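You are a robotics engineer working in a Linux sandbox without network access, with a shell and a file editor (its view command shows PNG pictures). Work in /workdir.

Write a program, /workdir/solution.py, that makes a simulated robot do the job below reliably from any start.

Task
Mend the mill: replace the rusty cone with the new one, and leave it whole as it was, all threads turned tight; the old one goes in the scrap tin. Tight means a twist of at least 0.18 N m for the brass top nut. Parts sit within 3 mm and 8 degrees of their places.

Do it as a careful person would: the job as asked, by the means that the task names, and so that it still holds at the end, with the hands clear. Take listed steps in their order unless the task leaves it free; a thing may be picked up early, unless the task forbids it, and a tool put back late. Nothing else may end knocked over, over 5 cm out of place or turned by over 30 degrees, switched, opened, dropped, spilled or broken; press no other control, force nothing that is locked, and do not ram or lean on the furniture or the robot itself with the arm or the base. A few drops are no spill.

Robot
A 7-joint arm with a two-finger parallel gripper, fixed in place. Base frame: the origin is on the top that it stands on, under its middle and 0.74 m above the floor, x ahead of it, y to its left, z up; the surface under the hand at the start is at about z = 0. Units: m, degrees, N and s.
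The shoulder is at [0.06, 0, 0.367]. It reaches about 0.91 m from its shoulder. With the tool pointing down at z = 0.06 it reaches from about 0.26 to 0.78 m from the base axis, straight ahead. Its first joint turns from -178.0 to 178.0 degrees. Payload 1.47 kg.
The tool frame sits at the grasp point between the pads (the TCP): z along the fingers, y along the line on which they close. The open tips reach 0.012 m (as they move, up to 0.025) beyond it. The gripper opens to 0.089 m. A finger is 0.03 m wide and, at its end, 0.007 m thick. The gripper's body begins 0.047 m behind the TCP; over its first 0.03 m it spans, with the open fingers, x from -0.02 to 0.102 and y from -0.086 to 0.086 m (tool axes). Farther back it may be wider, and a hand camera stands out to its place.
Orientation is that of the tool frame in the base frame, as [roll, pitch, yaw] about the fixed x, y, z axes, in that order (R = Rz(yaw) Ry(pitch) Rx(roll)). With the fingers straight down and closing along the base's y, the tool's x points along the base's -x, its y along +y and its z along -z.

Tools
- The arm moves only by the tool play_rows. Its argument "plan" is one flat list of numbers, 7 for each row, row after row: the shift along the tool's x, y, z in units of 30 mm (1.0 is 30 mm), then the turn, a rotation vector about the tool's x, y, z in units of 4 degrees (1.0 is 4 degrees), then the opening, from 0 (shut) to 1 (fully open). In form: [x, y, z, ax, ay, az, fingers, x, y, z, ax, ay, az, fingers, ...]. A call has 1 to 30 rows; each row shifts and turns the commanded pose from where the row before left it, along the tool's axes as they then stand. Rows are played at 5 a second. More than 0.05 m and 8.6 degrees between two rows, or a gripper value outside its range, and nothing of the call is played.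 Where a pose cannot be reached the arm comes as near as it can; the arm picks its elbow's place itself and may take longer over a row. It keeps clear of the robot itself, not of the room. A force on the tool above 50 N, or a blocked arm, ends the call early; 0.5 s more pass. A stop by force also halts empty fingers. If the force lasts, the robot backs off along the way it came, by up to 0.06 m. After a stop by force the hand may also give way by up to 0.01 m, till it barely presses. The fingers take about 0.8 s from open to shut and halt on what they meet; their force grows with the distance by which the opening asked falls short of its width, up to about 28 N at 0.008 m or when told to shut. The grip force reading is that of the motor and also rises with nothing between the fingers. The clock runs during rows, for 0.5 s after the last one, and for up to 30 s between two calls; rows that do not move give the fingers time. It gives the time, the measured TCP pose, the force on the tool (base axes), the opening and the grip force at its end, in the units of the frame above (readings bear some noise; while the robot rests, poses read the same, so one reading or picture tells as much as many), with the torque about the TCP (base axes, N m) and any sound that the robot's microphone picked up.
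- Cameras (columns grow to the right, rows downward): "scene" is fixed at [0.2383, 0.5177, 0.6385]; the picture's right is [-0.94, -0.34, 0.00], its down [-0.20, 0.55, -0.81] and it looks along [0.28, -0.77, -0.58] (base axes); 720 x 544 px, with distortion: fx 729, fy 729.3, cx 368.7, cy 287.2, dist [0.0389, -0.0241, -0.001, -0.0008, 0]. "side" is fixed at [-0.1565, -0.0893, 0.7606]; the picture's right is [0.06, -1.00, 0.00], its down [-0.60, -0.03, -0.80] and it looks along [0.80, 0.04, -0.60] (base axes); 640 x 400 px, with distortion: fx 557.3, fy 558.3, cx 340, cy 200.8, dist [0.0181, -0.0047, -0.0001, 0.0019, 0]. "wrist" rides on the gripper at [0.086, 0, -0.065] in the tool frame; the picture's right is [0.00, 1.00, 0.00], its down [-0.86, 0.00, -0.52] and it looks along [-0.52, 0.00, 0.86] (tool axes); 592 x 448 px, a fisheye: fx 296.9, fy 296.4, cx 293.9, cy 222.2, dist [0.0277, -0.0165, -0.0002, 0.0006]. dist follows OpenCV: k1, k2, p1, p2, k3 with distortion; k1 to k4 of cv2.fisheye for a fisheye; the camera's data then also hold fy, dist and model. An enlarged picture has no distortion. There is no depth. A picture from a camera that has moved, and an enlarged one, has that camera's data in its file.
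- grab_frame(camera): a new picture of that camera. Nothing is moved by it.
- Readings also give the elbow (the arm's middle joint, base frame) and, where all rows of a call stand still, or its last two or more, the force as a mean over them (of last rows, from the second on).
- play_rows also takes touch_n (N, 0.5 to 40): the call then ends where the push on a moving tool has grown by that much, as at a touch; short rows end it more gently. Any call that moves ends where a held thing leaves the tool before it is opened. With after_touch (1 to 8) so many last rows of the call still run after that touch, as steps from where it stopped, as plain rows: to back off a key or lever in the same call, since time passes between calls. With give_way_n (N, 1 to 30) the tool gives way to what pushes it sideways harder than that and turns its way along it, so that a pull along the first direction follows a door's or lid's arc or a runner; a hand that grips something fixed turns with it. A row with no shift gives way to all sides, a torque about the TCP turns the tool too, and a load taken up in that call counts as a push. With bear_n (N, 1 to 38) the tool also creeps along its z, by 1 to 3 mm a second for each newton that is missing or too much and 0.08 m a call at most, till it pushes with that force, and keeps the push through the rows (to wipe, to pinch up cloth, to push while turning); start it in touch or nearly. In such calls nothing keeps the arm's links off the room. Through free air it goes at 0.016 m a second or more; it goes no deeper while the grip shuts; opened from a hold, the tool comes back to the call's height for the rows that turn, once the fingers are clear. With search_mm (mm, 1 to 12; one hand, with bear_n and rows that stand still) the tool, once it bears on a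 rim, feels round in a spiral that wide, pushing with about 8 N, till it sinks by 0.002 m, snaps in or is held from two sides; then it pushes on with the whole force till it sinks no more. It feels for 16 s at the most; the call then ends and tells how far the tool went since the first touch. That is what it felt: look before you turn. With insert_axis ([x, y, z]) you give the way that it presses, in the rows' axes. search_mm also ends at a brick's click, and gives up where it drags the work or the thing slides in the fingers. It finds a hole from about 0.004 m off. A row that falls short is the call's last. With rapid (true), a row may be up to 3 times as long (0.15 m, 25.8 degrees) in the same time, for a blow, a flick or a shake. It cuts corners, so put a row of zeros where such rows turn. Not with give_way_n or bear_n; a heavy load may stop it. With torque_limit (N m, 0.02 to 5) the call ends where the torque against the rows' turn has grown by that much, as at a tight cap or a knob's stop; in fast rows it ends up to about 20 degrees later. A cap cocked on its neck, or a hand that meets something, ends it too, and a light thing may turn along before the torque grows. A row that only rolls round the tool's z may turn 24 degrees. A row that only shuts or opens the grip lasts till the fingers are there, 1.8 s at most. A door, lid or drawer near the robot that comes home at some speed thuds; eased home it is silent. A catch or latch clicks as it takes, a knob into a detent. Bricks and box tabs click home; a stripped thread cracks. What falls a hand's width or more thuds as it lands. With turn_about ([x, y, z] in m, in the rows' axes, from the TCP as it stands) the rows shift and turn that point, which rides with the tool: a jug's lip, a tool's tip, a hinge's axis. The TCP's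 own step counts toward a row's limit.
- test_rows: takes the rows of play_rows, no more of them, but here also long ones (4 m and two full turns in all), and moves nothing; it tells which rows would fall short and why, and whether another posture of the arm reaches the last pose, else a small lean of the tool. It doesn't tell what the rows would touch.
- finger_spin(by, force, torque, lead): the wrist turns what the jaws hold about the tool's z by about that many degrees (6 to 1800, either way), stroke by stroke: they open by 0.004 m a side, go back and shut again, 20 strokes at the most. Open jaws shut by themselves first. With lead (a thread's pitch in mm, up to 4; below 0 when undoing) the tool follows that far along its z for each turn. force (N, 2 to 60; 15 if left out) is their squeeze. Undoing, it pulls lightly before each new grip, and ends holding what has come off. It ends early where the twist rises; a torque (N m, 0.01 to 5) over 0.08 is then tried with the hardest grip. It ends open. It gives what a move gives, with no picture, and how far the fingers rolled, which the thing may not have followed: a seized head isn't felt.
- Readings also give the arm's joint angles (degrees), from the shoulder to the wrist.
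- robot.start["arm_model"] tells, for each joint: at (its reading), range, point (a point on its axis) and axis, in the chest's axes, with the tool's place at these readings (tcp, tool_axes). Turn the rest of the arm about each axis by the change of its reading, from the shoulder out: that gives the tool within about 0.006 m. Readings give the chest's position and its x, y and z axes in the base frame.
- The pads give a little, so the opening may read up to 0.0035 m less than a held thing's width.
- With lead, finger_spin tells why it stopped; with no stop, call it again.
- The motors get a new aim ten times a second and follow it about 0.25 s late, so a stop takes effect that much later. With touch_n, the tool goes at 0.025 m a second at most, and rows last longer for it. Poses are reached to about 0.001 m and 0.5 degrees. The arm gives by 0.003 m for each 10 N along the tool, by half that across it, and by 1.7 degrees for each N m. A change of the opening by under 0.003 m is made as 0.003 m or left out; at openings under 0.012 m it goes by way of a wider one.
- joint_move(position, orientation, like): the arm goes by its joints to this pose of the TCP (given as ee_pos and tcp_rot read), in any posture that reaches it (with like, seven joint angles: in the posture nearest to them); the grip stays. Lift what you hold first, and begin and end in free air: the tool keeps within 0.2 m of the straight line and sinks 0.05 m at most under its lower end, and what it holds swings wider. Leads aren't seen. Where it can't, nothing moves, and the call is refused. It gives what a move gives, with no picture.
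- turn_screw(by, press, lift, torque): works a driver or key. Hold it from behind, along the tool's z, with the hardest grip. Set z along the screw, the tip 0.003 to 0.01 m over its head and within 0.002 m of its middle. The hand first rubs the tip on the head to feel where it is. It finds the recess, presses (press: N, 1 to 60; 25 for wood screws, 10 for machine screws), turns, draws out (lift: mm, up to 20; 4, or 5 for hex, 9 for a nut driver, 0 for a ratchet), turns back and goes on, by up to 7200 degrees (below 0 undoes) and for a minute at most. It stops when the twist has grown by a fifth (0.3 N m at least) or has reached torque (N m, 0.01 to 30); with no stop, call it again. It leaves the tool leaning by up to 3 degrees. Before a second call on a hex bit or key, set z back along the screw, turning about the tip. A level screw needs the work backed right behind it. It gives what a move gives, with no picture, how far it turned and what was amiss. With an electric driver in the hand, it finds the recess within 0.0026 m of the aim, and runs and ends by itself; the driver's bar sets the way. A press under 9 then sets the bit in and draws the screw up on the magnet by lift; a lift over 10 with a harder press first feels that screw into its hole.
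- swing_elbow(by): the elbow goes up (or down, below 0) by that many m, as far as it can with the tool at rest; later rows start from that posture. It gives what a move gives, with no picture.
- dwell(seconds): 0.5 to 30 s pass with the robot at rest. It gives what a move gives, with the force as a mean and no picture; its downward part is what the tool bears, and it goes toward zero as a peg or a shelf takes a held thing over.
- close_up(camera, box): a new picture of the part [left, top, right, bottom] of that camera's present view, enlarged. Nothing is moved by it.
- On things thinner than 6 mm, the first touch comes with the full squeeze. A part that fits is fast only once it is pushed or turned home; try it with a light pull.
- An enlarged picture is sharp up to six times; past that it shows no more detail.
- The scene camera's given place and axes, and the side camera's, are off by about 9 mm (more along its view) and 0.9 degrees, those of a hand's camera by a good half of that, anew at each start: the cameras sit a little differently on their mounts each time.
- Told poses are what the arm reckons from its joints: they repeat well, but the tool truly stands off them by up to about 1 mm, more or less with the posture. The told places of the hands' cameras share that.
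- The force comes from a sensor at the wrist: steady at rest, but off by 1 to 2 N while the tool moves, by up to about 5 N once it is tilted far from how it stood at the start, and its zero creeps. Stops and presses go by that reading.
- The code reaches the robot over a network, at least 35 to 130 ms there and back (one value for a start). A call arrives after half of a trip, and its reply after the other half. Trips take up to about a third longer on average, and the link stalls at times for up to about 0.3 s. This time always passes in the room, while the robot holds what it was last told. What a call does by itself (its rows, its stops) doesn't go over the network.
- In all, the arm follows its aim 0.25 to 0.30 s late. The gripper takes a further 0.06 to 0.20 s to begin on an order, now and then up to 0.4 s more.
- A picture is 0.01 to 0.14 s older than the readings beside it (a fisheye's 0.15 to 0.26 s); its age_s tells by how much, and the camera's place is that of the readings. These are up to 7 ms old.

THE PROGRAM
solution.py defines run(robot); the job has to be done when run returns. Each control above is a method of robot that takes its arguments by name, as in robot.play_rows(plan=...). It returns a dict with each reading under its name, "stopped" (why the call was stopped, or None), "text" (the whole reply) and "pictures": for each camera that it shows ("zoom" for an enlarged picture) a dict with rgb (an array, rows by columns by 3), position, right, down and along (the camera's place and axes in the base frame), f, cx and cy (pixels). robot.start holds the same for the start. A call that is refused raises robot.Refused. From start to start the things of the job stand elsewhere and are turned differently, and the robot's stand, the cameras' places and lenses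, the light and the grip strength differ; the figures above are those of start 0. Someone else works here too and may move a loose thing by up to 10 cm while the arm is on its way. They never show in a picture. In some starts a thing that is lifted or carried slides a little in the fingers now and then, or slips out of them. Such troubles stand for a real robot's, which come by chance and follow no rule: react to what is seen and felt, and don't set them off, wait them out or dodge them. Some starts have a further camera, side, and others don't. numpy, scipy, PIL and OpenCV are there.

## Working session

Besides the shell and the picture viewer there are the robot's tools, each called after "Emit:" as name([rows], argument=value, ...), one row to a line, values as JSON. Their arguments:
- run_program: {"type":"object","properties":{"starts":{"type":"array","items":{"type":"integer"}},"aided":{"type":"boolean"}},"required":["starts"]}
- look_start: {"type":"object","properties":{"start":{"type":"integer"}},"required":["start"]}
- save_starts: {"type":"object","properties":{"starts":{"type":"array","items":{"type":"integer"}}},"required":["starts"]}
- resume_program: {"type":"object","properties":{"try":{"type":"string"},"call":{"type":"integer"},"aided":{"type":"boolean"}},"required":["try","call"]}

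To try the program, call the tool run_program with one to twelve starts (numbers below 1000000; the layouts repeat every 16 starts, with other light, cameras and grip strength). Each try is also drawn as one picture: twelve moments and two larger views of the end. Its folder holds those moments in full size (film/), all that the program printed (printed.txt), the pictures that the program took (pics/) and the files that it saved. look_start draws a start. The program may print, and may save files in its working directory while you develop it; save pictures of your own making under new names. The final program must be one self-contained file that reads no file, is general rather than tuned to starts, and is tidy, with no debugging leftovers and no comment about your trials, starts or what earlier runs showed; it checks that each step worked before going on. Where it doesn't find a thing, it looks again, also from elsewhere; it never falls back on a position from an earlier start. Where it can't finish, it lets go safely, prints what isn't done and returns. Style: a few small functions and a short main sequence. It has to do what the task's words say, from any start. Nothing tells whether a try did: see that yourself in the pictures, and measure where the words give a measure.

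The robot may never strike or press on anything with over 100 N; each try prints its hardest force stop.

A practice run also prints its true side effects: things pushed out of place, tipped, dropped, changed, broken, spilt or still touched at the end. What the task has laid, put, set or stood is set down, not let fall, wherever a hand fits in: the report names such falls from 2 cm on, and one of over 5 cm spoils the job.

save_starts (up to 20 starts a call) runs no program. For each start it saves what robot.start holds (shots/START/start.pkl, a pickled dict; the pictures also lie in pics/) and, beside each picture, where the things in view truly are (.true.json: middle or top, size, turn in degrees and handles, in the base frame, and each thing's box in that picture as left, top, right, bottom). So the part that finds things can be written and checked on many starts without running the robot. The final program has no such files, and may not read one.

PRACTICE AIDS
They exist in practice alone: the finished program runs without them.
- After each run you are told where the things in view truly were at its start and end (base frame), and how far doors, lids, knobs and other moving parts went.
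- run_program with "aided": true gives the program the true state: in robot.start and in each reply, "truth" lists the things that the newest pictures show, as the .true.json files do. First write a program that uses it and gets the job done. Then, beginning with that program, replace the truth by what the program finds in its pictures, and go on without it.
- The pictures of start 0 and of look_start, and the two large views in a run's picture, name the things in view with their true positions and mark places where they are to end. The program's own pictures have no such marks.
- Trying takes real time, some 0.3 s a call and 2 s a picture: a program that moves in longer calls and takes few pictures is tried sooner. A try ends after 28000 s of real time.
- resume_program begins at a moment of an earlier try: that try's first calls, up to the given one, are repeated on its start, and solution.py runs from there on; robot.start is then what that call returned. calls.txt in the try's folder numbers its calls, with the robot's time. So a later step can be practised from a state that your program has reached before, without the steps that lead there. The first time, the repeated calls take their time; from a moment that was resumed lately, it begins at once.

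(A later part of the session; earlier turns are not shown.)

```bash
cd /workdir && ls && wc -l src/*.py && cat src/a_head.py src/b_shape.py src/c_models.py
```

```text
aided_main.py
base.py
build.py
pics
runs
shots
solution.py
src
start0
tmp
   71 src/a_head.py
   57 src/b_shape.py
   14 src/c_models.py
  148 src/d_vision.py
  141 src/e_arm.py
  304 src/f_find.py
  204 src/g_grasp.py
  218 src/h_job.py
 1157 total
"""Mend the mill: take off nut, crank and rusty cone, fit the new cone, and put it together again."""
from collections import namedtuple
from dataclasses import dataclass
from itertools import islice, product

import cv2
import numpy as np
from scipy import ndimage
from scipy.spatial.transform import Rotation

MM = 0.001
X, Y, Z = np.eye(3)
Pose = namedtuple("Pose", "p R")


class Trouble(Exception):
    """A step did not work out."""


def turn(axis, degrees):
    return Rotation.from_rotvec(np.radians(degrees) * np.asarray(axis)).as_matrix()


def chain(a, b):
    return Pose(a.p + a.R @ b.p, a.R @ b.R)


def inverse(pose):
    return Pose(-pose.p @ pose.R, pose.R.T)


def placed(points, pose):
    return pose.p + points @ pose.R.T


def about(point, R, place=0 * Z):
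    """The pose with axes R that has the shape's point at the place."""
    return Pose(place - R @ point, R)


def unit(v):
    return v / (np.linalg.norm(v, axis=-1, keepdims=True) + 1e-12)


def heading(v):
    return np.degrees(np.arctan2(v[1], v[0]))


def wrap(degrees):
    return (degrees + 180) % 360 - 180


def tilt(pose):
    return np.degrees(np.arccos(np.clip(pose.R[2, 2], -1, 1)))


def at(p, z):
    return np.array([p[0], p[1], z])


def apart(a, b):
    """The level distance between points."""
    return np.linalg.norm((a - b)[..., :2], axis=-1)


def fan(count):
    """Level unit vectors, evenly all round."""
    angle = np.arange(count) * 2 * np.pi / count
    return np.c_[np.cos(angle), np.sin(angle), 0 * angle]


# ---------------------------------------------------------------- shapes of the things

class Shape:
    """Turned solids (x of the axis, [(r, z), ...]) and boxes (low, high), all in mm."""

    def __init__(self, turned=(), boxes=(), step=1.0):
        self.boxes = np.reshape(boxes, (-1, 2, 3)) * MM
        self.sections, creases, skin = [], [], [np.zeros((0, 6))]
        for x, profile in turned:
            profile = np.array(profile, float)
            section = cv2.fillPoly(np.zeros((900, 300), np.uint8), [np.int32(profile * 5)], 1)
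            self.sections.append((x * MM, cv2.erode(section, np.ones((3, 3), np.uint8))))
            sides, rings = np.diff(profile, axis=0), []
            for (r, z), a, b in zip(profile[1:], unit(sides), unit(sides[1:])):
                if a @ b < 0.77:
                    out = fan(int(2 * np.pi * r / step))
                    creases.append(np.c_[x * X + r * out + z * Z, np.cross(Z, out)])
                else:
                    rings += [((r, z), unit(way)) for way in np.linspace(a, b, 6)[1:-1]]
            for start, side in zip(profile, sides):
                count = int(np.linalg.norm(side) / step) + 1
                rings += [(start + (k + 0.5) * side / count, unit(side)) for k in range(count)]
            skin += [np.c_[x * X + r * fan(90) + z * Z, dz * fan(90) - dr * Z] for (r, z), (dr, dz) in rings]
        for low, high in self.boxes / MM:
            for axis, way in enumerate(np.eye(3)):
                along = np.arange(step / 2, (high - low)[axis], step)[:, None]
                for corner in np.ndindex(2, 2):
                    start = np.where(np.insert(corner, axis, 0), high, low)
                    creases.append(np.c_[start + along * way, along * 0 + way])
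        self.creases, self.skin = (np.vstack(a) * [MM, MM, MM, 1, 1, 1] for a in (creases, skin))
        lids = [np.mgrid[low[0]:high[0]:0.006, low[1]:high[1]:0.006, high[2]:1].reshape(3, -1).T for low, high in self.boxes]
        self.points = np.vstack([self.creases[::2, :3], self.skin[::7, :3], *lids])
        self.middle = (self.points.min(0) + self.points.max(0)) / 2
        self.radius = np.linalg.norm(self.points - self.middle, axis=1).max()

    def holds(self, p):
        """Which of the points (in the shape's own axes) lie inside it."""
        inside = np.zeros(p.shape[:-1], bool)
        for x, section in self.sections:
            r, z = np.hypot(p[..., 0] - x, p[..., 1]) * 5000, p[..., 2] * 5000
            inside |= (z > 0) & (section[np.clip(z, 0, 899).astype(int), np.minimum(r, 299).astype(int)] > 0)
        for low, high in self.boxes:
            inside |= np.all((p > low + 0.2 * MM) & (p < high - 0.2 * MM), -1)
        return inside

    def edges(self, pose, eye, most=1500):
        """Points on the edges that show from the eye, and the normals across them."""
        eye = (eye - pose.p) @ pose.R
        rim = self.skin[abs(np.sum(unit(eye - self.skin[:, :3]) * self.skin[:, 3:], 1)) < 0.035]
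        p = np.vstack([self.creases[:, :3], rim[:, :3]])
        ray = unit(eye - p)
        normal = np.vstack([unit(np.cross(ray[:len(self.creases)], self.creases[:, 3:])), rim[:, 3:]])
        p, ray, normal = (a[np.random.default_rng(0).permutation(len(p))[:most]] for a in (p, ray, normal))
        seen = ~self.holds(p[:, None] + ray[:, None] * np.linspace(1, 10, 32)[:, None] ** 2 * MM).any(1)
        return placed(p[seen], pose), normal[seen] @ pose.R.T


NUT_SECTION = [(0, 13), (4, 13), (4, 0.9), (4.9, 0), (13, 0), (13, 11.7), (11.8, 12.6), (10, 17), (4, 20.9), (0, 21.2)]
HOPPER = [(0, 80), (20, 80), (46, 108), (46, 110), (42, 110), (18, 86), (0, 86)]
CASE = [((-60, -60, 0), (60, 60, 8)), ((-48, -48, 8), (48, 48, 75)), ((-52.7, -52.7, 75), (52.7, 52.7, 80))]
NUT = Shape([(0, NUT_SECTION)])
CONE = Shape([(0, [(4.5, 26), (4.5, 0), (15.3, 0), (11, 19.5), (9, 21.5), (9, 52), (5.5, 52), (4.5, 51), (4.5, 26)])])
CRANK = Shape([(0, [(4.5, 6), (4.5, 0), (12, 0), (12, 13), (5.5, 13), (4.5, 12), (4.5, 6)]),
               (66, [(0, 7), (7, 7), (11.8, 19), (11.6, 27.5), (7, 34), (0, 34)])],
              [((10, -7, 1), (74, 7, 7))])
MILL = Shape([(0, HOPPER), (0, [(0, 86), (4, 86), (4, 160), (3, 161), (0, 161)])], CASE, step=2)
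CAPPED_MILL = Shape([(0, HOPPER), (0, np.add(NUT_SECTION, (0, 151)))], CASE, step=2)
TIN = Shape(boxes=[((-42, -49.7, 21.5), (42, -46.7, 22)), ((-42, 46.7, 21.5), (42, 49.7, 22)),
                   ((-49.7, -42, 21.5), (-46.7, 42, 22)), ((46.7, -42, 21.5), (49.7, 42, 22))], step=2)  # its rim
```

```bash
cd /workdir && cat src/d_vision.py src/e_arm.py
```

```text
# ---------------------------------------------------------------- finding shapes in pictures

BLURS = 0.6 * 1.4 ** np.arange(8)  # in pixels


class View:
    """A picture of the hand's camera. mount: shift and turn of the camera off its told place, in the tool's axes."""

    def __init__(self, picture, hand, mount):
        self.picture, self.hand, self.mount = picture, hand, mount
        self.tone, self.blurred = np.log(picture["rgb"].astype(np.float32) + 30), {}

    @property
    def eye(self):
        return self.picture["position"] + self.hand.R @ self.mount[:3]

    def pixels(self, points):
        cam = self.picture
        axes = Rotation.from_rotvec(self.hand.R @ self.mount[3:]).apply([cam["right"], cam["down"], cam["along"]])
        x, y, z = np.moveaxis((points - self.eye) @ axes.T, -1, 0)
        if cam.get("model") == "fisheye":
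            r = np.hypot(x, y) + 1e-9
            angle = np.arctan2(r, z)
            scale = angle * np.polyval([*cam["dist"][::-1], 1], np.minimum(angle, 1.4) ** 2) / r
        else:
            scale = 1 / np.maximum(z, 1e-3)
        return np.float32(np.stack([cam["f"] * x * scale + cam["cx"], cam.get("fy", cam["f"]) * y * scale + cam["cy"]], -1))

    def sample(self, points, pitch):
        """The picture's tone at a sheet of points that lie pitch apart; NaN outside the picture."""
        blur = 0.5 * pitch * self.picture["f"] / np.linalg.norm(points.mean((0, 1)) - self.eye)
        blur = BLURS[abs(BLURS - blur).argmin()]
        if blur not in self.blurred:
            self.blurred[blur] = cv2.GaussianBlur(self.tone, (0, 0), blur)
        return cv2.remap(self.blurred[blur], self.pixels(points), None, cv2.INTER_LINEAR, borderValue=(np.nan,) * 3)


def sheet(centre, half, pitch):
    """A level square of points round the centre, indexed by x and y."""
    line = np.arange(-round(half / pitch), round(half / pitch) + 1) * pitch
    return centre + line[:, None, None] * X + line[None, :, None] * Y


def grain(view, grid, pitch):
    """How the edges run on a level sheet: doubled angles of the gradient, as complex numbers up to 1."""
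    tone = view.sample(grid, pitch)
    gx, gy = (np.nan_to_num(cv2.Sobel(tone, -1, 1 - k, k)) / 8 for k in (1, 0))
    xx, yy, xy = (np.einsum("ijk,ijk->ij", a, b) for a, b in ((gx, gx), (gy, gy), (gx, gy)))
    return (xx - yy + 2j * xy) / (xx + yy + 3 * 0.02 ** 2)


def evenly(normals):
    """Weights that give each direction of edge about the same say, so that a few long lines prove little."""
    bins = (heading(normals.T) // 30 % 6).astype(int)
    weights = 1 / (np.bincount(bins)[bins] + 0.03 * len(bins))
    return weights / weights.sum()


def search(shape, poses, views, centre, half, pitch):
    """Slide each pose, given from the centre, over a level square; gives (score, pose), the best first."""
    size, layers, found = 2 * round(half / pitch) + 1, {}, []
    margin = int((shape.radius + max(apart(placed(shape.middle, pose), 0 * Z) for pose in poses)) / pitch) + 3
    places = sheet(centre, half, pitch)
    for pose in poses:
        total = np.zeros((size, size), np.float32)
        for view in views:
            points, normals = shape.edges(Pose(centre + pose.p, pose.R), view.eye, most=400)
            levels = np.round(points[:, 2] / (2 * pitch))
            ray = view.eye - points
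            points = points + ray * ((levels * 2 * pitch - points[:, 2]) / ray[:, 2])[:, None]
            cells = np.clip(np.round((points - centre)[:, :2] / pitch), -margin, margin).astype(int) + margin
            turns = np.exp(-2j * np.radians(heading(normals.T))) * evenly(normals) / len(views)
            for level, (i, j), way in zip(levels.tolist(), cells.tolist(), turns.tolist()):
                if (view, level) not in layers:
                    grid = sheet(at(centre, level * 2 * pitch), (size // 2 + margin) * pitch, pitch)
                    layers[view, level] = grain(view, grid, pitch)
                total += (layers[view, level][i:i + size, j:j + size] * way).real
        peaks = total == ndimage.maximum_filter(total, int(0.03 / pitch))
        found += [(total[peaks][k], Pose(places[peaks][k] + pose.p, pose.R)) for k in np.argsort(-total[peaks])[:3]]
    return sorted(found, key=lambda one: -one[0])


def offsets(shape, pose, view, reach):
    """For each edge point of the shape, how far along its normal the picture's edge lies, and how clear it is."""
    points, normals = shape.edges(pose, view.eye)
    steps = np.linspace(-reach, reach, 17)
    tone = view.sample(points[:, None] + normals[:, None] * steps[:, None], reach / 4)
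    slope = np.sqrt(np.mean((tone[:, 2:] - tone[:, :-2]) ** 2, -1))
    shown = np.isfinite(slope).all(1)
    points, normals, slope = points[shown], normals[shown], slope[shown]
    peak = (slope[:, 1:-1] >= slope[:, :-2]) & (slope[:, 1:-1] >= slope[:, 2:])
    merit = peak * np.sqrt(slope[:, 1:-1]) * np.exp(-(steps[2:-2] / reach) ** 2 * 2)
    k, row = merit.argmax(1), np.arange(len(points))
    a, b, c = slope[row, k], slope[row, k + 1], slope[row, k + 2]
    offset = steps[k + 2] + np.clip((c - a) / (4 * b - 2 * a - 2 * c + 1e-9), -0.5, 0.5) * reach / 8
    return points, normals, offset, peak[row, k] * b ** 2 / (b ** 2 + 0.03 ** 2)


def fit(shape, pose, views, spread, reach=1.5 * MM, pivot=Pose(0 * Z, np.eye(3))):
    """Move the pose, and with twelve spreads the camera's mount too, till the shape's edges lie on the pictures'.

    spread: by how much each shift (m) and turn (rad) may be off. pivot: the point in the shape that
    it turns about, and the axes of the spread.
    """
    stiffness = np.maximum(np.pad(spread, (0, 12 - len(spread))), 1e-7) ** -2.0
    total, axes = np.zeros(12), pivot.R
    for width in reach * np.array([1, 1, 0.7, 0.5, 0.5]):
        centre, found = placed(pivot.p, pose), []
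        for view in views:
            points, normals, offset, clear = offsets(shape, pose, view, width)
            found.append(np.c_[normals @ axes, np.cross(points - centre, normals) @ axes, -normals @ view.hand.R,
                               np.cross(normals, points - view.eye) @ view.hand.R, offset, clear])
        rows, (offset, clear) = np.vstack(found)[:, :12], np.vstack(found)[:, 12:].T
        step = np.zeros(12)
        for _ in range(5):
            weighted = rows.T * clear * width ** 2 / (width ** 2 + 4 * (offset - rows @ step) ** 2) ** 2
            step = np.linalg.solve(weighted @ rows + np.diag(stiffness), weighted @ offset - stiffness * total)
        total += step
        R = Rotation.from_rotvec(axes @ step[3:6]).as_matrix() @ pose.R
        pose = Pose(centre + axes @ step[:3] - R @ pivot.p, R)
        views[0].mount += step[6:]
    return pose


def likeness(shape, pose, views):
    """How well the pictures' edges run along the shape's: 0 by chance, 1 at best."""
    scores = []
    for view in views:
        points, normals = shape.edges(pose, view.eye)
        ways = np.stack([normals, np.cross(normals, unit(view.eye - points))], 1) * 0.5 * MM
        slopes = view.sample(points[:, None] + ways, 0.6 * MM) - view.sample(points[:, None] - ways, 0.6 * MM)
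        across, along = np.mean(slopes ** 2, -1).T
        score, weights = (across - along) / (across + along + 0.02 ** 2), evenly(normals)
        scores.append(np.nansum(score * weights) / max(np.isfinite(score) @ weights, 0.7))
    return np.mean(scores)


def best_fit(shape, found, views, *args, **options):
    """Fit each of the poses that a search has found, and give the one that is most like the pictures."""
    poses = [fit(shape, pose, views, *args, **options) for _, pose in found]
    return max(poses, key=lambda pose: likeness(shape, pose, views))


def tints(view, points, pitch=MM):
    """The colours at a sheet of points, whatever their brightness: log of red to green and of green to blue."""
    return -np.diff(np.nan_to_num(view.sample(points, pitch)))


# ---------------------------------------------------------------- the arm

TRAVEL = 0.25  # the tool's height at which a held part passes over everything
WIDEST = 0.089
SHOULDER = np.array([0.06, 0, 0.367])


def down(yaw, lean=0.0):
    """Tool axes with the fingers down and the camera looking along yaw; a lean below 0 raises the camera."""
    return turn(Z, yaw) @ turn(Y, -lean) @ np.diag([-1.0, 1, -1])


def overhead(p, by, height=TRAVEL):
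    """The tool over the point, with the camera looking so many degrees to the left of outward."""
    return Pose(at(p, height), down(heading(p) + by))


def yaw_of(hand):
    return heading(hand.R[:, 1]) - 90


def twist(p, yaw):
    """About how far the last joint stands from the middle of its range, with the tool so placed."""
    return abs(wrap(yaw - heading(p) - 180))


def in_reach(hand):
    x, y, z = (hand.p - SHOULDER) @ hand.R
    return np.hypot(np.hypot(x, y) - 0.076, z - 0.247) < 0.643


def pulled_in(hand):
    """The pose, brought toward the robot till the arm reaches it."""
    while not in_reach(hand):
        hand = Pose(hand.p + 0.002 * unit(at(SHOULDER - hand.p, 0)), hand.R)
    return hand


class Arm:
    def __init__(self, robot):
        self.robot, self.reply, self.mount = robot, robot.start, np.zeros(6)
        self.aim, self.opening = self.pose, WIDEST
        self.lens = self.look()

    @property
    def pose(self):
        angles = Rotation.from_euler("xyz", self.reply["tcp_rot"], degrees=True)
        return Pose(np.array(self.reply["ee_pos"]), angles.as_matrix())

    @property
    def gripping(self):
        return self.reply["grasp_force"] > 5 and self.reply["grip_width"] > 0.002

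    def call(self, control, **args):
        """Run a control of the robot; gives why it stopped, if it did."""
        self.reply = getattr(self.robot, control)(**args)
        stopped = self.reply["stopped"] or ""
        if stopped or control in ("finger_spin", "joint_move") or "bear_n" in args:
            self.aim = self.pose
        if "left the tool" in stopped:
            raise Trouble("the part slipped out of the fingers")
        return stopped

    def play(self, poses, rest=1, **args):
        """Play rows straight through the poses; gives whether a touch that was asked for ended them."""
        rows, fingers = [], self.opening / WIDEST
        for goal in poses:
            shift, swing = chain(inverse(self.aim), goal)
            swing = Rotation.from_matrix(swing).as_rotvec(degrees=True)
            count = int(max(np.linalg.norm(shift) / 0.035, np.linalg.norm(swing) / 8)) + 1
            rows += [[*shift @ turn(swing, k / count) / count / 0.03, *swing / count / 4, fingers] for k in range(count)]
            self.aim = goal
        rows += [[0] * 6 + [fingers]] * rest
        for first in range(0, len(rows), 30):
            if stopped := self.call("play_rows", plan=np.ravel(rows[first:first + 30]).tolist(), **args):
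                if not args:
                    raise Trouble(f"the arm was stopped: {stopped}")
                return True
        return False

    def move(self, *poses, within=2 * MM, **args):
        """Play the poses, check the landing and make up for a small miss."""
        for _ in range(3):
            if self.play(poses, **args):
                return True
            probes = np.array([0.04 * X, 0.04 * Z])
            miss = np.linalg.norm(placed(probes, poses[-1]) - placed(probes, self.pose), axis=1).max()
            if miss < within:
                break
            self.aim, poses = self.pose, poses[-1:]
            if miss > 0.015:
                break
        if miss > 0.005:
            raise Trouble("the arm did not get where it was sent")
        return False

    def shift(self, by, **args):
        return self.move(Pose(self.aim.p + by, self.aim.R), **args)

    def grip(self, opening):
        self.opening = opening
        self.play([], rest=2)

    def travel(self, goal):
        """Up, round the base and down to the pose, turning the way that the last joint has room for."""
        start, yaw = self.aim, yaw_of(self.aim)
        up, over = (at(p, max(p[2], TRAVEL)) for p in (start.p, goal.p))
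        sweep = wrap(heading(over) - heading(up))
        joint = self.reply["joint angles"][6] + sweep
        by = joint - wrap(joint + yaw - yaw_of(goal))
        across = [Pose(turn(Z, sweep * share) @ (up + (over @ turn(Z, sweep) - up) * share), down(yaw + by * share))
                  for share in np.linspace(0, 1, 4)]
        self.move(*map(pulled_in, [Pose(up, start.R), *across, Pose(over, goal.R)]))
        if goal.p[2] < TRAVEL:
            self.move(pulled_in(goal))

    def go(self, goal):
        """Straight to a pose that is close by, else over the top."""
        near = apart(goal.p, self.aim.p) < 0.02 and np.trace(goal.R.T @ self.aim.R) > 2.8
        self.move(pulled_in(goal)) if near else self.travel(goal)

    def look(self, point=None, radius=None):
        """A new picture of the hand's camera, enlarged round the point if a radius is given."""
        if radius is None:
            return View(self.robot.grab_frame(camera="wrist")["pictures"]["wrist"], self.pose, self.mount)
        point = placed(point, chain(self.lens.hand, inverse(self.pose)))
        size = np.array(self.lens.tone.shape[1::-1])
        half = np.clip(radius * self.lens.picture["f"] / np.linalg.norm(point - self.lens.eye), 49, 200)
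        centre = np.clip(self.lens.pixels(point), half, size - half)
        reply = self.robot.close_up(camera="wrist", box=[int(v) for v in (*centre - half, *centre + half)])
        return View(reply["pictures"]["zoom"], self.pose, self.mount)

    def look_round(self, p, sides, point=None, radius=None):
        """Pictures with the tool at p and the camera on several sides."""
        views = []
        for by in sides:
            self.go(overhead(p, by, p[2]))
            views.append(self.look(point, radius))
        return views
```

```bash
cd /workdir && cat src/f_find.py src/g_grasp.py
```

```text
# ---------------------------------------------------------------- the things on the bench

FLAT, FREE = [0.01, 0.01, 0, 0, 0, 0.1], [0.005] * 3 + [0.2] * 3  # spreads for fits
SHAFT_TIP, TIN_FLOOR, LOOKOUT = 0.161, 0.004, 0.36
MAP_PITCH = 0.004
MAP = sheet(0 * Z, 0.9, MAP_PITCH)


@dataclass(eq=False)
class Thing:
    name: str
    shape: Shape
    mark: tuple  # x, y, z and radius (mm) of a ring on which it shows its tint
    tint: tuple
    period: int = 1  # the turn after which it looks the same
    grips: tuple = ()  # (point, width, whether by its ends) in mm, the best first
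    rests: tuple = ()  # (axis, degrees): the ways in which it may lie after a fall
    seat: float = 0.0  # its height on the shaft
    swing: int = 0  # how far it may tip between the pads
    pose: Pose = None
    fell: bool = False  # it has slipped out of the fingers, and has not been set down since

    @property
    def middle(self):
        return placed(self.shape.middle, self.pose)


class Bench:
    """What is known of the work."""

    def __init__(self, robot):
        self.arm = Arm(robot)
        cone = dict(grips=[((0, 0, 40), 18, False), ((0, 0, 26), 52, True)], rests=[(Y, 97), (Y, 180)], seat=0.086, swing=12)
        crank = dict(grips=[((0, 0, 6.5), 24, False), ((66, 0, 23), 24, False), ((0, 0, 6.5), 13, True), ((36, 0, 4), 6, True)],
                     rests=[(X, 80), (X, -80), (Y, -163)], seat=0.138, swing=24)
        nut = dict(grips=[((0, 0, 7), 26, False), ((0, 0, 10.5), 21, True)], rests=[(Y, 90), (Y, 146), (Y, 180)], seat=0.151)
        self.mill = Thing("mill", CAPPED_MILL, (0, 0, 103, 34), (0.05, 0.05), 90)
        self.tin = Thing("scrap tin", TIN, (0, 0, 4, 32), (0.05, 0.1), 90)
        self.old = Thing("rusty cone", CONE, (0, 0, 25, 4), (0.55, 0.33), **cone)
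        self.new = Thing("new cone", CONE, (0, 0, 25, 4), (0.2, 0.22), **cone)
        self.crank = Thing("crank", CRANK, (66, 0, 24, 9.5), (0.87, 0.23), 360, **crank)
        self.nut = Thing("top nut", NUT, (0, 0, 10, 7), (0.25, 0.8), **nut)
        self.things = [self.mill, self.tin, self.new, self.old, self.crank, self.nut]
        self.stack = [self.old, self.crank, self.nut]  # the parts on the shaft, from below
        self.held = self.in_hand = self.pinch = None  # the part in the fingers, its pose in the tool, the point gripped
        self.headings = None  # of the mill and its crank, as they were found
        self.frames, self.room, self.wood = [], None, None

    def loose(self):
        """The things that stand or lie by themselves at a known place."""
        return [thing for thing in self.things if thing.pose and thing is not self.held and thing not in self.stack]

    def may_have_fallen(self, thing):
        return bool(thing.grips) and self.room is not None

    def missing(self):
        return [thing for thing in self.things if not thing.pose and thing not in self.stack]


def tinted(thing, pose, views):
    mark = placed((thing.mark[:3] + thing.mark[3] * fan(16)) * MM, pose)
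    return np.linalg.norm(np.median([tints(view, mark[None]) for view in views], axis=(0, 1, 2)) - thing.tint) < 0.35


def recognised(thing, pose, views, least):
    return likeness(thing.shape, pose, views) > least and tinted(thing, pose, views)


def within(thing, p, half):
    """Whether the point is over the square round the thing's middle."""
    return thing.pose is not None and abs(placed(p, inverse(thing.pose))[:2]).max() < half


def zoom_on(thing, middle):
    return middle, min(thing.shape.radius, 0.07) + 0.018


def refine(shape, pose, views):
    """The best fit near a rough pose, free in every way."""
    poses = [about(shape.middle, turn(X, a) @ turn(Y, b) @ pose.R, z * shape.radius / 10 * Z)
             for a, b, z in product((-7, 0, 7), (-7, 0, 7), (-1, 0, 1))]
    return best_fit(shape, search(shape, poses, views, placed(shape.middle, pose), shape.radius / 5, MM)[:3], views, FREE)


def measure(thing, centre, poses, views, least):
    """Fit the thing near the centre, in one of the poses given from there; None if it isn't there."""
    shape, pitch = thing.shape, np.clip(thing.shape.radius / 40, MM, 2 * MM)
    found = search(shape, poses, views, centre, 0.018, pitch)[:3 + 3 * len(views)]
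    pose = best_fit(shape, found, views, FLAT, 1.5 * pitch)
    if len(views) > 1 and tilt(pose) > 15:
        p, R = refine(shape, pose, views)
        lying = Pose(at(p, centre[2] - (shape.points @ R[2]).min()), R)
        pose = best_fit(shape, [(0, pose), (0, lying)], views, FLAT, 2 * MM)
    return pose if recognised(thing, pose, views, least) else None


def resting_poses(thing, fallen, step):
    poses = []
    for axis, degrees in [(Z, 0), *(thing.rests if fallen else ())]:
        for yaw in range(0, 360 if degrees % 180 else thing.period, step):
            p, R = about(thing.shape.middle, turn(Z, yaw) @ turn(axis, degrees))
            poses.append(Pose(at(p, -(thing.shape.points @ R[2]).min() if degrees else 0), R))
    return poses


def at_any_height(poses):
    """The poses as a camera may show them that is not yet known well."""
    return [Pose(pose.p + z * MM * Z, pose.R) for pose in poses for z in range(-15, 16, 5)]


def likely_places(bench, thing, frames):
    """Where the whole pictures seem to show the thing, the likeliest first.

    A fallen part lies where the table was bare before and is not bare now, or else by the mill or the tin.
    """
    shape, fallen = thing.shape, bench.may_have_fallen(thing)
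    pitch, poses = np.clip(shape.radius / 20, 1.5 * MM, 3 * MM), resting_poses(thing, fallen, 10)
    tiles = sheet(at(frames[0].hand.p, 0), 0.2, 0.2).reshape(-1, 3)
    found = [(score, pose) for tile, frame in product(tiles, frames) for score, pose in search(shape, poses, [frame], tile, 0.1, pitch)
             if score > 0.25 and tinted(thing, pose, [frame])]
    taken = [placed(other.shape.points[::3], other.pose) for other in bench.loose() if other.grips and thing.grips]
    if fallen:
        covered = (bareness(frames, bench.wood) < 1) & (bench.room > 0.003)
        for other in bench.loose():
            covered &= apart(MAP, other.middle) > min(other.shape.radius, 0.06)
        found = [(score + 0.4 * on_map(covered, placed(shape.points[::9], pose)).mean(), pose) for score, pose in found]
    for score, pose in sorted(found, key=lambda one: -one[0]):
        p = placed(shape.middle, pose)
        there = not fallen or on_map(bench.room, p) > 0.006 or within(bench.mill, p, 0.095) or within(bench.tin, p, 0.08)
        if score > 0.42 and there and not within(bench.mill, p, 0.06) and all(apart(q, p).min() > 0.008 for q in taken):
            taken.append(np.vstack([p, p + 0.012 * fan(8)]))
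            yield p


def spot(bench, thing, frames):
    """Examine the likeliest places: from two sides once the camera is known, and from close by for a fallen part."""
    poses = resting_poses(thing, bench.may_have_fallen(thing), 6)
    poses = poses if bench.headings else at_any_height(poses)
    for p in islice(likely_places(bench, thing, frames), 5):
        if bench.may_have_fallen(thing):
            hand = lookout(p, 0.03, TRAVEL)
            toward = heading(bench.mill.pose.p - p) - heading(hand) if within(bench.mill, p, 0.14) else 180
        else:
            hand = frames[0].hand.p
            toward = heading(p - hand) - heading(hand)
        sides = np.clip((toward + np.array([-55, 55])) % 360, 25, 335)[:1 + bool(bench.headings)]
        views = bench.arm.look_round(hand, sides, *zoom_on(thing, p))
        if pose := measure(thing, at(p, within(bench.tin, p, 0.045) * TIN_FLOOR), poses, views, 0.42):
            return pose
    return None


def lookout(p, short, height):
    """A place for the tool over the point, or somewhat short of it, where the arm moves with ease."""
    return at(np.clip(apart(p, 0 * Z) - short, 0.42, 0.8 - height / 2) * unit(at(p, 0)), height)


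def rests_on_mill(bench, part, pose):
    """Whether the part, so placed, just touches the hopper or the lid, beside the shaft."""
    points = placed(part.shape.points, chain(inverse(bench.mill.pose), pose)) / MM
    floor = np.interp(apart(points, 0 * Z), [2, 2.1, 18, 42, 46, 46.1], [161, 86, 86, 110, 110, 80])
    return abs(np.min(points[:, 2] - floor * (abs(points[:, :2]).max(1) < 53))) < 3.5 and apart(points.mean(0), 0 * Z) > 8


def tinted_place(part, views, axis):
    """Where over the mill the pictures agree on the part's tint; None if nowhere."""
    space = np.array([sheet(at(axis, z), 0.09, 2 * MM) for z in np.arange(0.085, 0.18, 2 * MM)])
    match = sum(np.array([np.linalg.norm(tints(view, level) - part.tint, axis=-1) < 0.27 for level in space], float) for view in views)
    match = ndimage.gaussian_filter(match, 3)
    return space.reshape(-1, 3)[match.argmax()] if match.max() > 1 else None


def rummage(bench, part):
    """Look for a fallen part on the mill: back on the shaft, or lying any way in the hopper."""
    views, axis = view_shaft(bench, 150, 270, 50), bench.mill.pose.p
    if all(other.seat < part.seat for other in bench.stack) and (pose := see_on_shaft(bench, part, views, least=0.45)):
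        bench.stack.append(part)
        return pose
    centre, half, pitch = (at(axis, 0.115), 0.04, 1.5 * MM) if part.shape is CONE else (tinted_place(part, views, axis), 0.007, MM)
    if centre is None:
        return None
    poses = [about(np.array(part.mark[:3]) * MM, turn(Z, yaw) @ turn(Y, lean) @ turn(Z, roll), rise * pitch * Z)
             for lean, roll, rise in product(range(0, 181, 15), range(0, part.period, 15), range(-9, 10, 3))
             for yaw in np.linspace(0, 360, int(24 * np.sin(np.radians(lean))) + 1, endpoint=False)]
    found = (pose for _, pose in search(part.shape, poses, views, centre, half, pitch) if rests_on_mill(bench, part, pose))
    poses = [refine(part.shape, pose, views) for pose in islice(found, 10)]
    poses = [pose for pose in poses if rests_on_mill(bench, part, pose) and recognised(part, pose, views, 0.42)]
    return max(poses, key=lambda pose: likeness(part.shape, pose, views), default=None)


def survey(bench, thing):
    """Find the thing: round the hand, on the mill if it is a part, then from further lookouts."""
    arm, here = bench.arm, bench.arm.pose.p
    middle = heading(bench.mill.pose.p if bench.mill.pose else here)
    further = [turn(Z, middle + by) @ X * reach for by, reach in ((-25, 0.6), (25, 0.5), (-50, 0.5), (50, 0.5))]
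    places = [lookout(p, 0, LOOKOUT) for p in (here, *further)]
    thing.pose = None
    if bench.may_have_fallen(thing):
        places.insert(int(apart(here, bench.mill.pose.p) > 0.15), None)
    for p in places:
        if p is None:
            thing.pose = rummage(bench, thing)
        else:
            if bench.room is not None or not bench.frames or apart(p, bench.frames[-1].hand.p) > 0.01:
                bench.frames = bench.frames[-9:] + arm.look_round(p, (60, 180, 300))
            thing.pose = spot(bench, thing, bench.frames[-3:])
        if thing.pose:
            return
    raise Trouble(f"the {thing.name} is nowhere to be seen")


def locate(bench, thing, hand_for):
    """Look at the thing till two looks agree. hand_for gives the tool's pose to look from."""
    if not thing.pose:
        survey(bench, thing)
    for _ in range(6):
        before = thing.middle
        bench.arm.go(hand_for())
        poses = [about(thing.shape.middle, turn(Z, yaw) @ thing.pose.R) for yaw in (0, -4, 4, -8, 8)]
        thing.pose = measure(thing, before, poses, [bench.arm.look(*zoom_on(thing, before))], 0.33)
        if not thing.pose:
            survey(bench, thing)
        if apart(thing.middle, before) < 3 * MM:
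            return
    raise Trouble(f"the {thing.name} does not stay put")


def see_mill(bench, yaw=None):
    """Measure the mill from above; from aside, at the yaw given, while a held part is in the way."""
    def hand_for():
        hand = overhead(bench.mill.pose.p, 150)
        if yaw is None:
            return hand
        side = down(yaw)[:, 1]
        return Pose(hand.p - (0.12 if bench.held is bench.crank else 0.07) * side * np.sign(side @ hand.p), down(yaw))
    bench.mill.shape = CAPPED_MILL if bench.nut in bench.stack else MILL
    locate(bench, bench.mill, hand_for)


def view_shaft(bench, *sides):
    """Measure the mill, then take pictures of its top from several sides."""
    see_mill(bench)
    axis = bench.mill.pose.p
    return bench.arm.look_round(at(axis, TRAVEL), sides, at(axis, 0.135), 0.09)


def see_on_shaft(bench, part, views, least=0.3):
    """Measure how high on the shaft the part is, and how a crank is turned and sags; None if it isn't there."""
    free, hub = part is bench.crank, Pose(6.5 * MM * Z, np.eye(3))
    poses = [about(hub.p, turn(Z, yaw) @ turn(Y, sag), hub.p + (part.seat + rise * MM) * Z)
             for rise, yaw, sag in product(range(0, 13, 2), range(0, part.period, 5), (0, 7) if free else (0,))]
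    found = search(part.shape, poses, views, bench.mill.pose.p, 0, MM)[:4]
    pose = best_fit(part.shape, found, views, [MM / 10, MM / 10, 3 * MM, *[0.1 * free] * 3], pivot=hub)
    return pose if likeness(part.shape, pose, views) > least else None


def calibrate(bench):
    """Learn how the camera sits on the hand, by viewing the mill from all round."""
    arm, mill, views, poses = bench.arm, bench.mill, [], []
    guesses = at_any_height(resting_poses(mill, False, 5))
    for by, height in (60, 0.33), (150, 0.24), (240, 0.27):
        arm.travel(overhead(mill.pose.p, by, height))
        views.append(arm.look(at(mill.pose.p, 0.12), 0.085))
        found = search(mill.shape, guesses, views[-1:], mill.pose.p, 0.03, 1.5 * MM)[:4]
        poses.append(best_fit(mill.shape, found, views[-1:], [0.01, 0.01, 0.01, 0, 0, 0.1], 3 * MM))
    rows = np.vstack([np.c_[X, Y, -view.hand.R] for view in views])
    x, y, *arm.mount[:3] = np.linalg.lstsq(rows, np.concatenate([pose.p for pose in poses]), rcond=None)[0]
    mill.pose = max((Pose(np.array([x, y, 0]), pose.R) for pose in poses), key=lambda pose: likeness(mill.shape, pose, views))
    for reach in 3 * MM, 1.5 * MM:
        mill.pose = fit(mill.shape, mill.pose, views, FLAT + [0.005] * 3 + [0.01] * 3, reach)
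    crank = recognised(mill, mill.pose, views, 0.6) and see_on_shaft(bench, bench.crank, views)
    if not crank:
        arm.mount[:], mill.pose = 0, None
        raise Trouble("the mill was not seen clearly")
    bench.headings = heading(mill.pose.R[:, 0]), heading(crank.R[:, 0])


def bareness(frames, wood):
    """For each cell of the map, how many cells far the pictures show bare wood all round it."""
    room = np.zeros(MAP.shape[:2])
    for frame in frames:
        tone = frame.sample(MAP, MAP_PITCH / 2)
        steep = np.linalg.norm(np.gradient(tone, axis=(0, 1)), axis=0).max(-1)
        bare = (np.linalg.norm(np.diff(tone) - wood, axis=-1) < 0.2) & (steep < 0.13)
        room = np.maximum(room, ndimage.distance_transform_edt(bare))
    return room


def map_table(bench):
    """Note for each place how far bare table reaches all round it; below 0 where something else is."""
    by_things = np.any([abs(apart(MAP, thing.pose.p) - 0.09) < 0.02 for thing in (bench.tin, bench.new)], axis=0)
    bench.wood = np.nanmedian(np.diff([frame.sample(MAP, MAP_PITCH / 2)[by_things] for frame in bench.frames]), axis=(0, 1))
    room = bareness(bench.frames, bench.wood)
    patches = ndimage.label(room >= 6)[0]
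    table = ndimage.distance_transform_edt(~np.isin(patches, patches[by_things & (patches > 0)])) <= 6
    room = np.where(table, room, -ndimage.distance_transform_edt(~table)) * MAP_PITCH
    bench.room = np.where(apart(MAP, bench.new.pose.p) < 0.035, np.maximum(room, 0.01), room)


def on_map(values, points):
    cells = np.clip(np.round((points - MAP[0, 0])[..., :2] / MAP_PITCH).astype(int), 0, len(MAP) - 1)
    return values[cells[..., 0], cells[..., 1]]


# ---------------------------------------------------------------- picking up and setting down

SLACK = 0.016  # how much wider than a part the fingers open
Grasp = namedtuple("Grasp", "hand point width opening")
OUTLINE = np.array([(105, 0, -47), (0, 60, -40), (0, -60, -40), (-62, 0, -80), (0, 0, -150), (0, 0, -230)]) * MM


def hand_boxes(opening):
    """Fingers, links, body and camera, each as (x from, x to, |y| from, |y| to, z up to) in the tool's axes."""
    h = opening / 2 / MM
    return MM * np.array([(-15, 15, h, h + 8, 24.5), (-15, 15, h, h + 16, 4), (-15, 15, h, h + 28, -10), (-15, 15, h, h + 42, -40),
                          (-38, 38, 0, 53, -47), (-62, 0, 0, 25, -80), (0, 105, 0, 18, -47)])


def hand_depth(R, opening):
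    """How far the hand reaches below the tool's point."""
    boxes = hand_boxes(opening)
    return -(R[2, 0] * boxes[:, :2] + R[2, 2] * boxes[:, 4:]).min()


def clearance(points, hand, opening):
    """How near the hand comes to the points on its way in along the fingers."""
    x, y, z = placed(points, inverse(hand)).T[:, :, None]
    x0, x1, y0, y1, z1 = hand_boxes(opening).T
    gaps = np.maximum([np.maximum(x0 - x, x - x1), np.maximum(y0 - abs(y), abs(y) - y1), z - z1], 0)
    return np.sqrt((gaps ** 2).sum(0).min(initial=1))


def obstacles(bench, part, p):
    """Points on the other things near p."""
    poses = [(thing, thing.pose) for thing in bench.loose()] + [(thing, seat_of(bench, thing)) for thing in bench.stack]
    points = np.vstack([placed(thing.shape.points, pose) for thing, pose in poses if thing is not part])
    return points[apart(points, p) < 0.3]


def seat_of(bench, part):
    mill, crank = bench.headings
    turned = wrap(4 * (heading(bench.mill.pose.R[:, 0]) - mill)) / 4
    return Pose(at(bench.mill.pose.p, part.seat), turn(Z, crank + turned))


def ease(bench, hand, opening, points):
    """How well the hand fits at this pose, in mm of clearance or the like; None where it doesn't."""
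    if not in_reach(hand) or twist(hand.p, yaw_of(hand)) > 135 or (gap := clearance(points, hand, opening)) < MM:
        return None
    outline = placed(OUTLINE, hand)
    crowding = np.maximum(0.04 - on_map(bench.room, outline), 0) @ (outline[:, 2] < 0.14)
    return (min(gap, 0.02) - crowding / 4) / MM


def lean_in(in_hand):
    """By how much a held part's axis leans toward the camera."""
    return np.degrees(np.arctan2(in_hand.R[0, 2], -in_hand.R[2, 2]))


def on_mill(part):
    return part.middle[2] > 0.07


def grasps(bench, part, grip, opening, plain):
    """Yield (cost, tool pose) for the grip: plain ones from straight above, or else leaning and offset ones too."""
    pose, (point, _, endwise) = part.pose, grip
    floor = TIN_FLOOR * within(bench.tin, part.middle, 0.045) + 1.5 * MM
    yaws = heading(pose.R[:, 0 if tilt(pose) < 15 else 2]) + np.arange(0, 360, 180 if plain and part is bench.crank else 15)
    ways = [(0, 0, 12 if part.shape is CONE else 20)] if plain else list(product(range(-35, 36, 7), range(-10, 11, 5), range(12, 23, 2)))
    for yaw in yaws:
        askew = abs(endwise - (down(yaw)[:, 1] @ pose.R[:, 2]) ** 2)
        for lean, side, depth in ways if askew < 0.1 else ():
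            hand = about(np.array([side, 0, depth]) * MM, down(yaw, lean), placed(np.multiply(point, MM), pose))
            if hand.p[2] - hand_depth(hand.R, opening) > floor:
                left = lean_in(chain(inverse(hand), pose))
                cost = abs(lean) / 5 if part is bench.old or endwise else max(left, -3 * left) / 2
                cost += depth + abs(side) + 200 * askew + twist(hand.p, yaw) / 40
                yield cost - 15 * (part is bench.crank and hand.R[:, 0] @ pose.R[:, 0] > 0.9), hand


def plan_grasp(bench, part):
    """The best way to take the part, as nearly along its axis as can be; None if there is none."""
    points, own = obstacles(bench, part, part.pose.p), placed(part.shape.points, part.pose)
    tiers = [(part.grips[0], SLACK, True)] if tilt(part.pose) < 15 else []
    tiers += product(part.grips, (SLACK, SLACK / 2), [False]) if part not in bench.stack else []
    for grip, slack, plain in tiers:
        best, choice, width = -np.inf, None, grip[1] * MM
        for cost, hand in sorted(grasps(bench, part, grip, width + slack, plain), key=lambda option: option[0]):
            if 20 - cost > best and clearance(own, hand, width + 3 * MM) > 0:
                worth = ease(bench, hand, width + slack, points)
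                if worth is not None and worth - cost > best:
                    best, choice = worth - cost, Grasp(hand, np.multiply(grip[0], MM), width, width + slack)
        if choice:
            return choice
    return None


def reach_for(bench, part):
    """Bring the open fingers round the part; gives the grasp."""
    def stand_off():
        nonlocal grasp
        if not (grasp := plan_grasp(bench, part)):
            part.pose = None
            raise Trouble(f"the fingers cannot get at the {part.name}")
        arm.opening = grasp.opening
        return Pose(grasp.hand.p - 0.05 * grasp.hand.R[:, 2], grasp.hand.R)

    arm, grasp = bench.arm, None
    if not on_mill(part):
        locate(bench, part, lambda: Pose(at(part.middle, TRAVEL), down(yaw_of(stand_off()))))
        locate(bench, part, stand_off)
    arm.go(start := stand_off())
    if arm.move(grasp.hand, touch_n=6) and np.linalg.norm(arm.pose.p - grasp.hand.p) > 3 * MM:
        arm.move(start)
        part.pose = None
        raise Trouble(f"the fingers met something on their way to the {part.name}")
    return grasp


def take_hold(bench, part, point):
    """Note how the gripped part sits in the hand, and lift it clear."""
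    arm = bench.arm
    in_hand = chain(inverse(arm.pose), part.pose)
    bench.held, bench.pinch, bench.in_hand = part, point, Pose(in_hand.p - placed(point, in_hand)[1] * Y, in_hand.R)
    lift = SHAFT_TIP + 0.005 - part.pose.p[2] if part in bench.stack else 0.03
    if part in bench.stack:
        bench.stack.remove(part)
    if arm.shift(-lift * arm.aim.R[:, 2], touch_n=15):
        raise Trouble(f"the {part.name} does not come free")


def pick_up(bench, part):
    arm, grasp = bench.arm, reach_for(bench, part)
    arm.grip(0)
    if not arm.gripping or abs(arm.reply["grip_width"] - grasp.width) > 0.008:
        let_go(bench, grasp.opening)
        part.pose = None
        raise Trouble(f"the fingers did not get the {part.name}")
    take_hold(bench, part, grasp.point)


def see_held(bench):
    """Measure how far the held part has slid down or turned between the pads; gives whether that was clear."""
    arm, part = bench.arm, bench.held
    if not arm.gripping:
        raise Trouble(f"the {part.name} is no longer in the fingers")
    hand = arm.pose
    guess = chain(hand, bench.in_hand)
    view, pinch = arm.look(placed(part.shape.middle, guess), part.shape.radius + 0.012), placed(bench.pinch, guess)
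    guesses = [about(bench.pinch, turn(hand.R[:, 1], swing) @ guess.R @ turn(Z, yaw), pinch - slide * MM * Z) for slide, swing, yaw
               in product(range(-2, 13), range(-part.swing, part.swing + 1, 4), (-4, 0, 4) if part is bench.crank else (0,))]
    pose = max(guesses, key=lambda pose: likeness(part.shape, pose, [view]))
    pose = fit(part.shape, pose, [view], [0, 0, 0.003, 0, part.swing / 120, 0.1], pivot=Pose(bench.pinch, hand.R))
    if clear := likeness(part.shape, pose, [view]) > 0.3:
        bench.in_hand = chain(inverse(hand), pose)
    return clear


def free_places(bench):
    """The best few places on the bare table to put a part, near the mill but not too near."""
    places = MAP[::4, ::4].reshape(-1, 3)
    room = np.minimum(on_map(bench.room, places), 0.1)
    for thing in bench.loose():
        room = np.minimum(room, apart(places, thing.middle) - min(thing.shape.radius, 0.09))
    worth = room - 0.1 * apart(places, bench.mill.pose.p) - np.maximum(abs(apart(places, 0 * Z) - 0.51) - 0.13, 0)
    return places[np.argsort(-worth)[:40:3]]


def plan_set_down(bench, places, erect):
    """The tool's pose for setting the held part on the handiest of the places, upright if asked for."""
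    arm, part, options = bench.arm, bench.held, []
    opening = arm.reply["grip_width"] + SLACK
    lean = np.clip(-lean_in(bench.in_hand), -60, 20) * (erect and abs(bench.in_hand.R[1, 2]) < 0.5)
    for (rank, place), by in product(enumerate(places), (70, 90, 110, 250, 270, 290)):
        R = down(heading(place) + by, lean)
        body = placed(part.shape.points, chain(Pose(0 * Z, R), bench.in_hand))
        hand = Pose(place - at(body.mean(0), min(body[:, 2].min(), -hand_depth(R, opening))), R)
        worth = ease(bench, Pose(hand.p + 2 * MM * Z, R), opening, obstacles(bench, part, place))
        if worth is not None:
            options.append((worth - rank / 2 - abs(wrap(yaw_of(hand) - yaw_of(arm.aim))) / 60, hand))
    if not options:
        raise Trouble(f"there is no room to put down the {part.name}")
    return max(options, key=lambda option: option[0])[1]


def set_down(bench, places, erect=True):
    """Lower the held part till it touches, let go, and see where it is."""
    arm, part = bench.arm, bench.held
    arm.travel(Pose(at(places[0], TRAVEL), down(yaw_of(plan_set_down(bench, places, erect)))))
    drop = 0.03 if see_held(bench) else 0.08
    hand = plan_set_down(bench, places, erect)
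    arm.travel(Pose(hand.p + drop * Z, hand.R))
    if not arm.shift(-(drop + 0.015) * Z, touch_n=3):
        raise Trouble(f"the {part.name} did not come down on anything")
    pose = chain(arm.pose, bench.in_hand)
    upright = Pose(at(pose.p, places[0][2]), turn(Z, heading(pose.R[:, 0])))
    part.pose = upright if max(tilt(pose), tilt(part.pose)) < 15 else None
    part.fell = False
    let_go(bench, arm.reply["grip_width"] + SLACK)
    locate(bench, part, lambda: Pose(at(part.middle, TRAVEL), down(yaw_of(hand))))


def let_go(bench, opening):
    bench.held = None
    bench.arm.grip(opening)
    bench.arm.shift(-0.05 * bench.arm.aim.R[:, 2])
```

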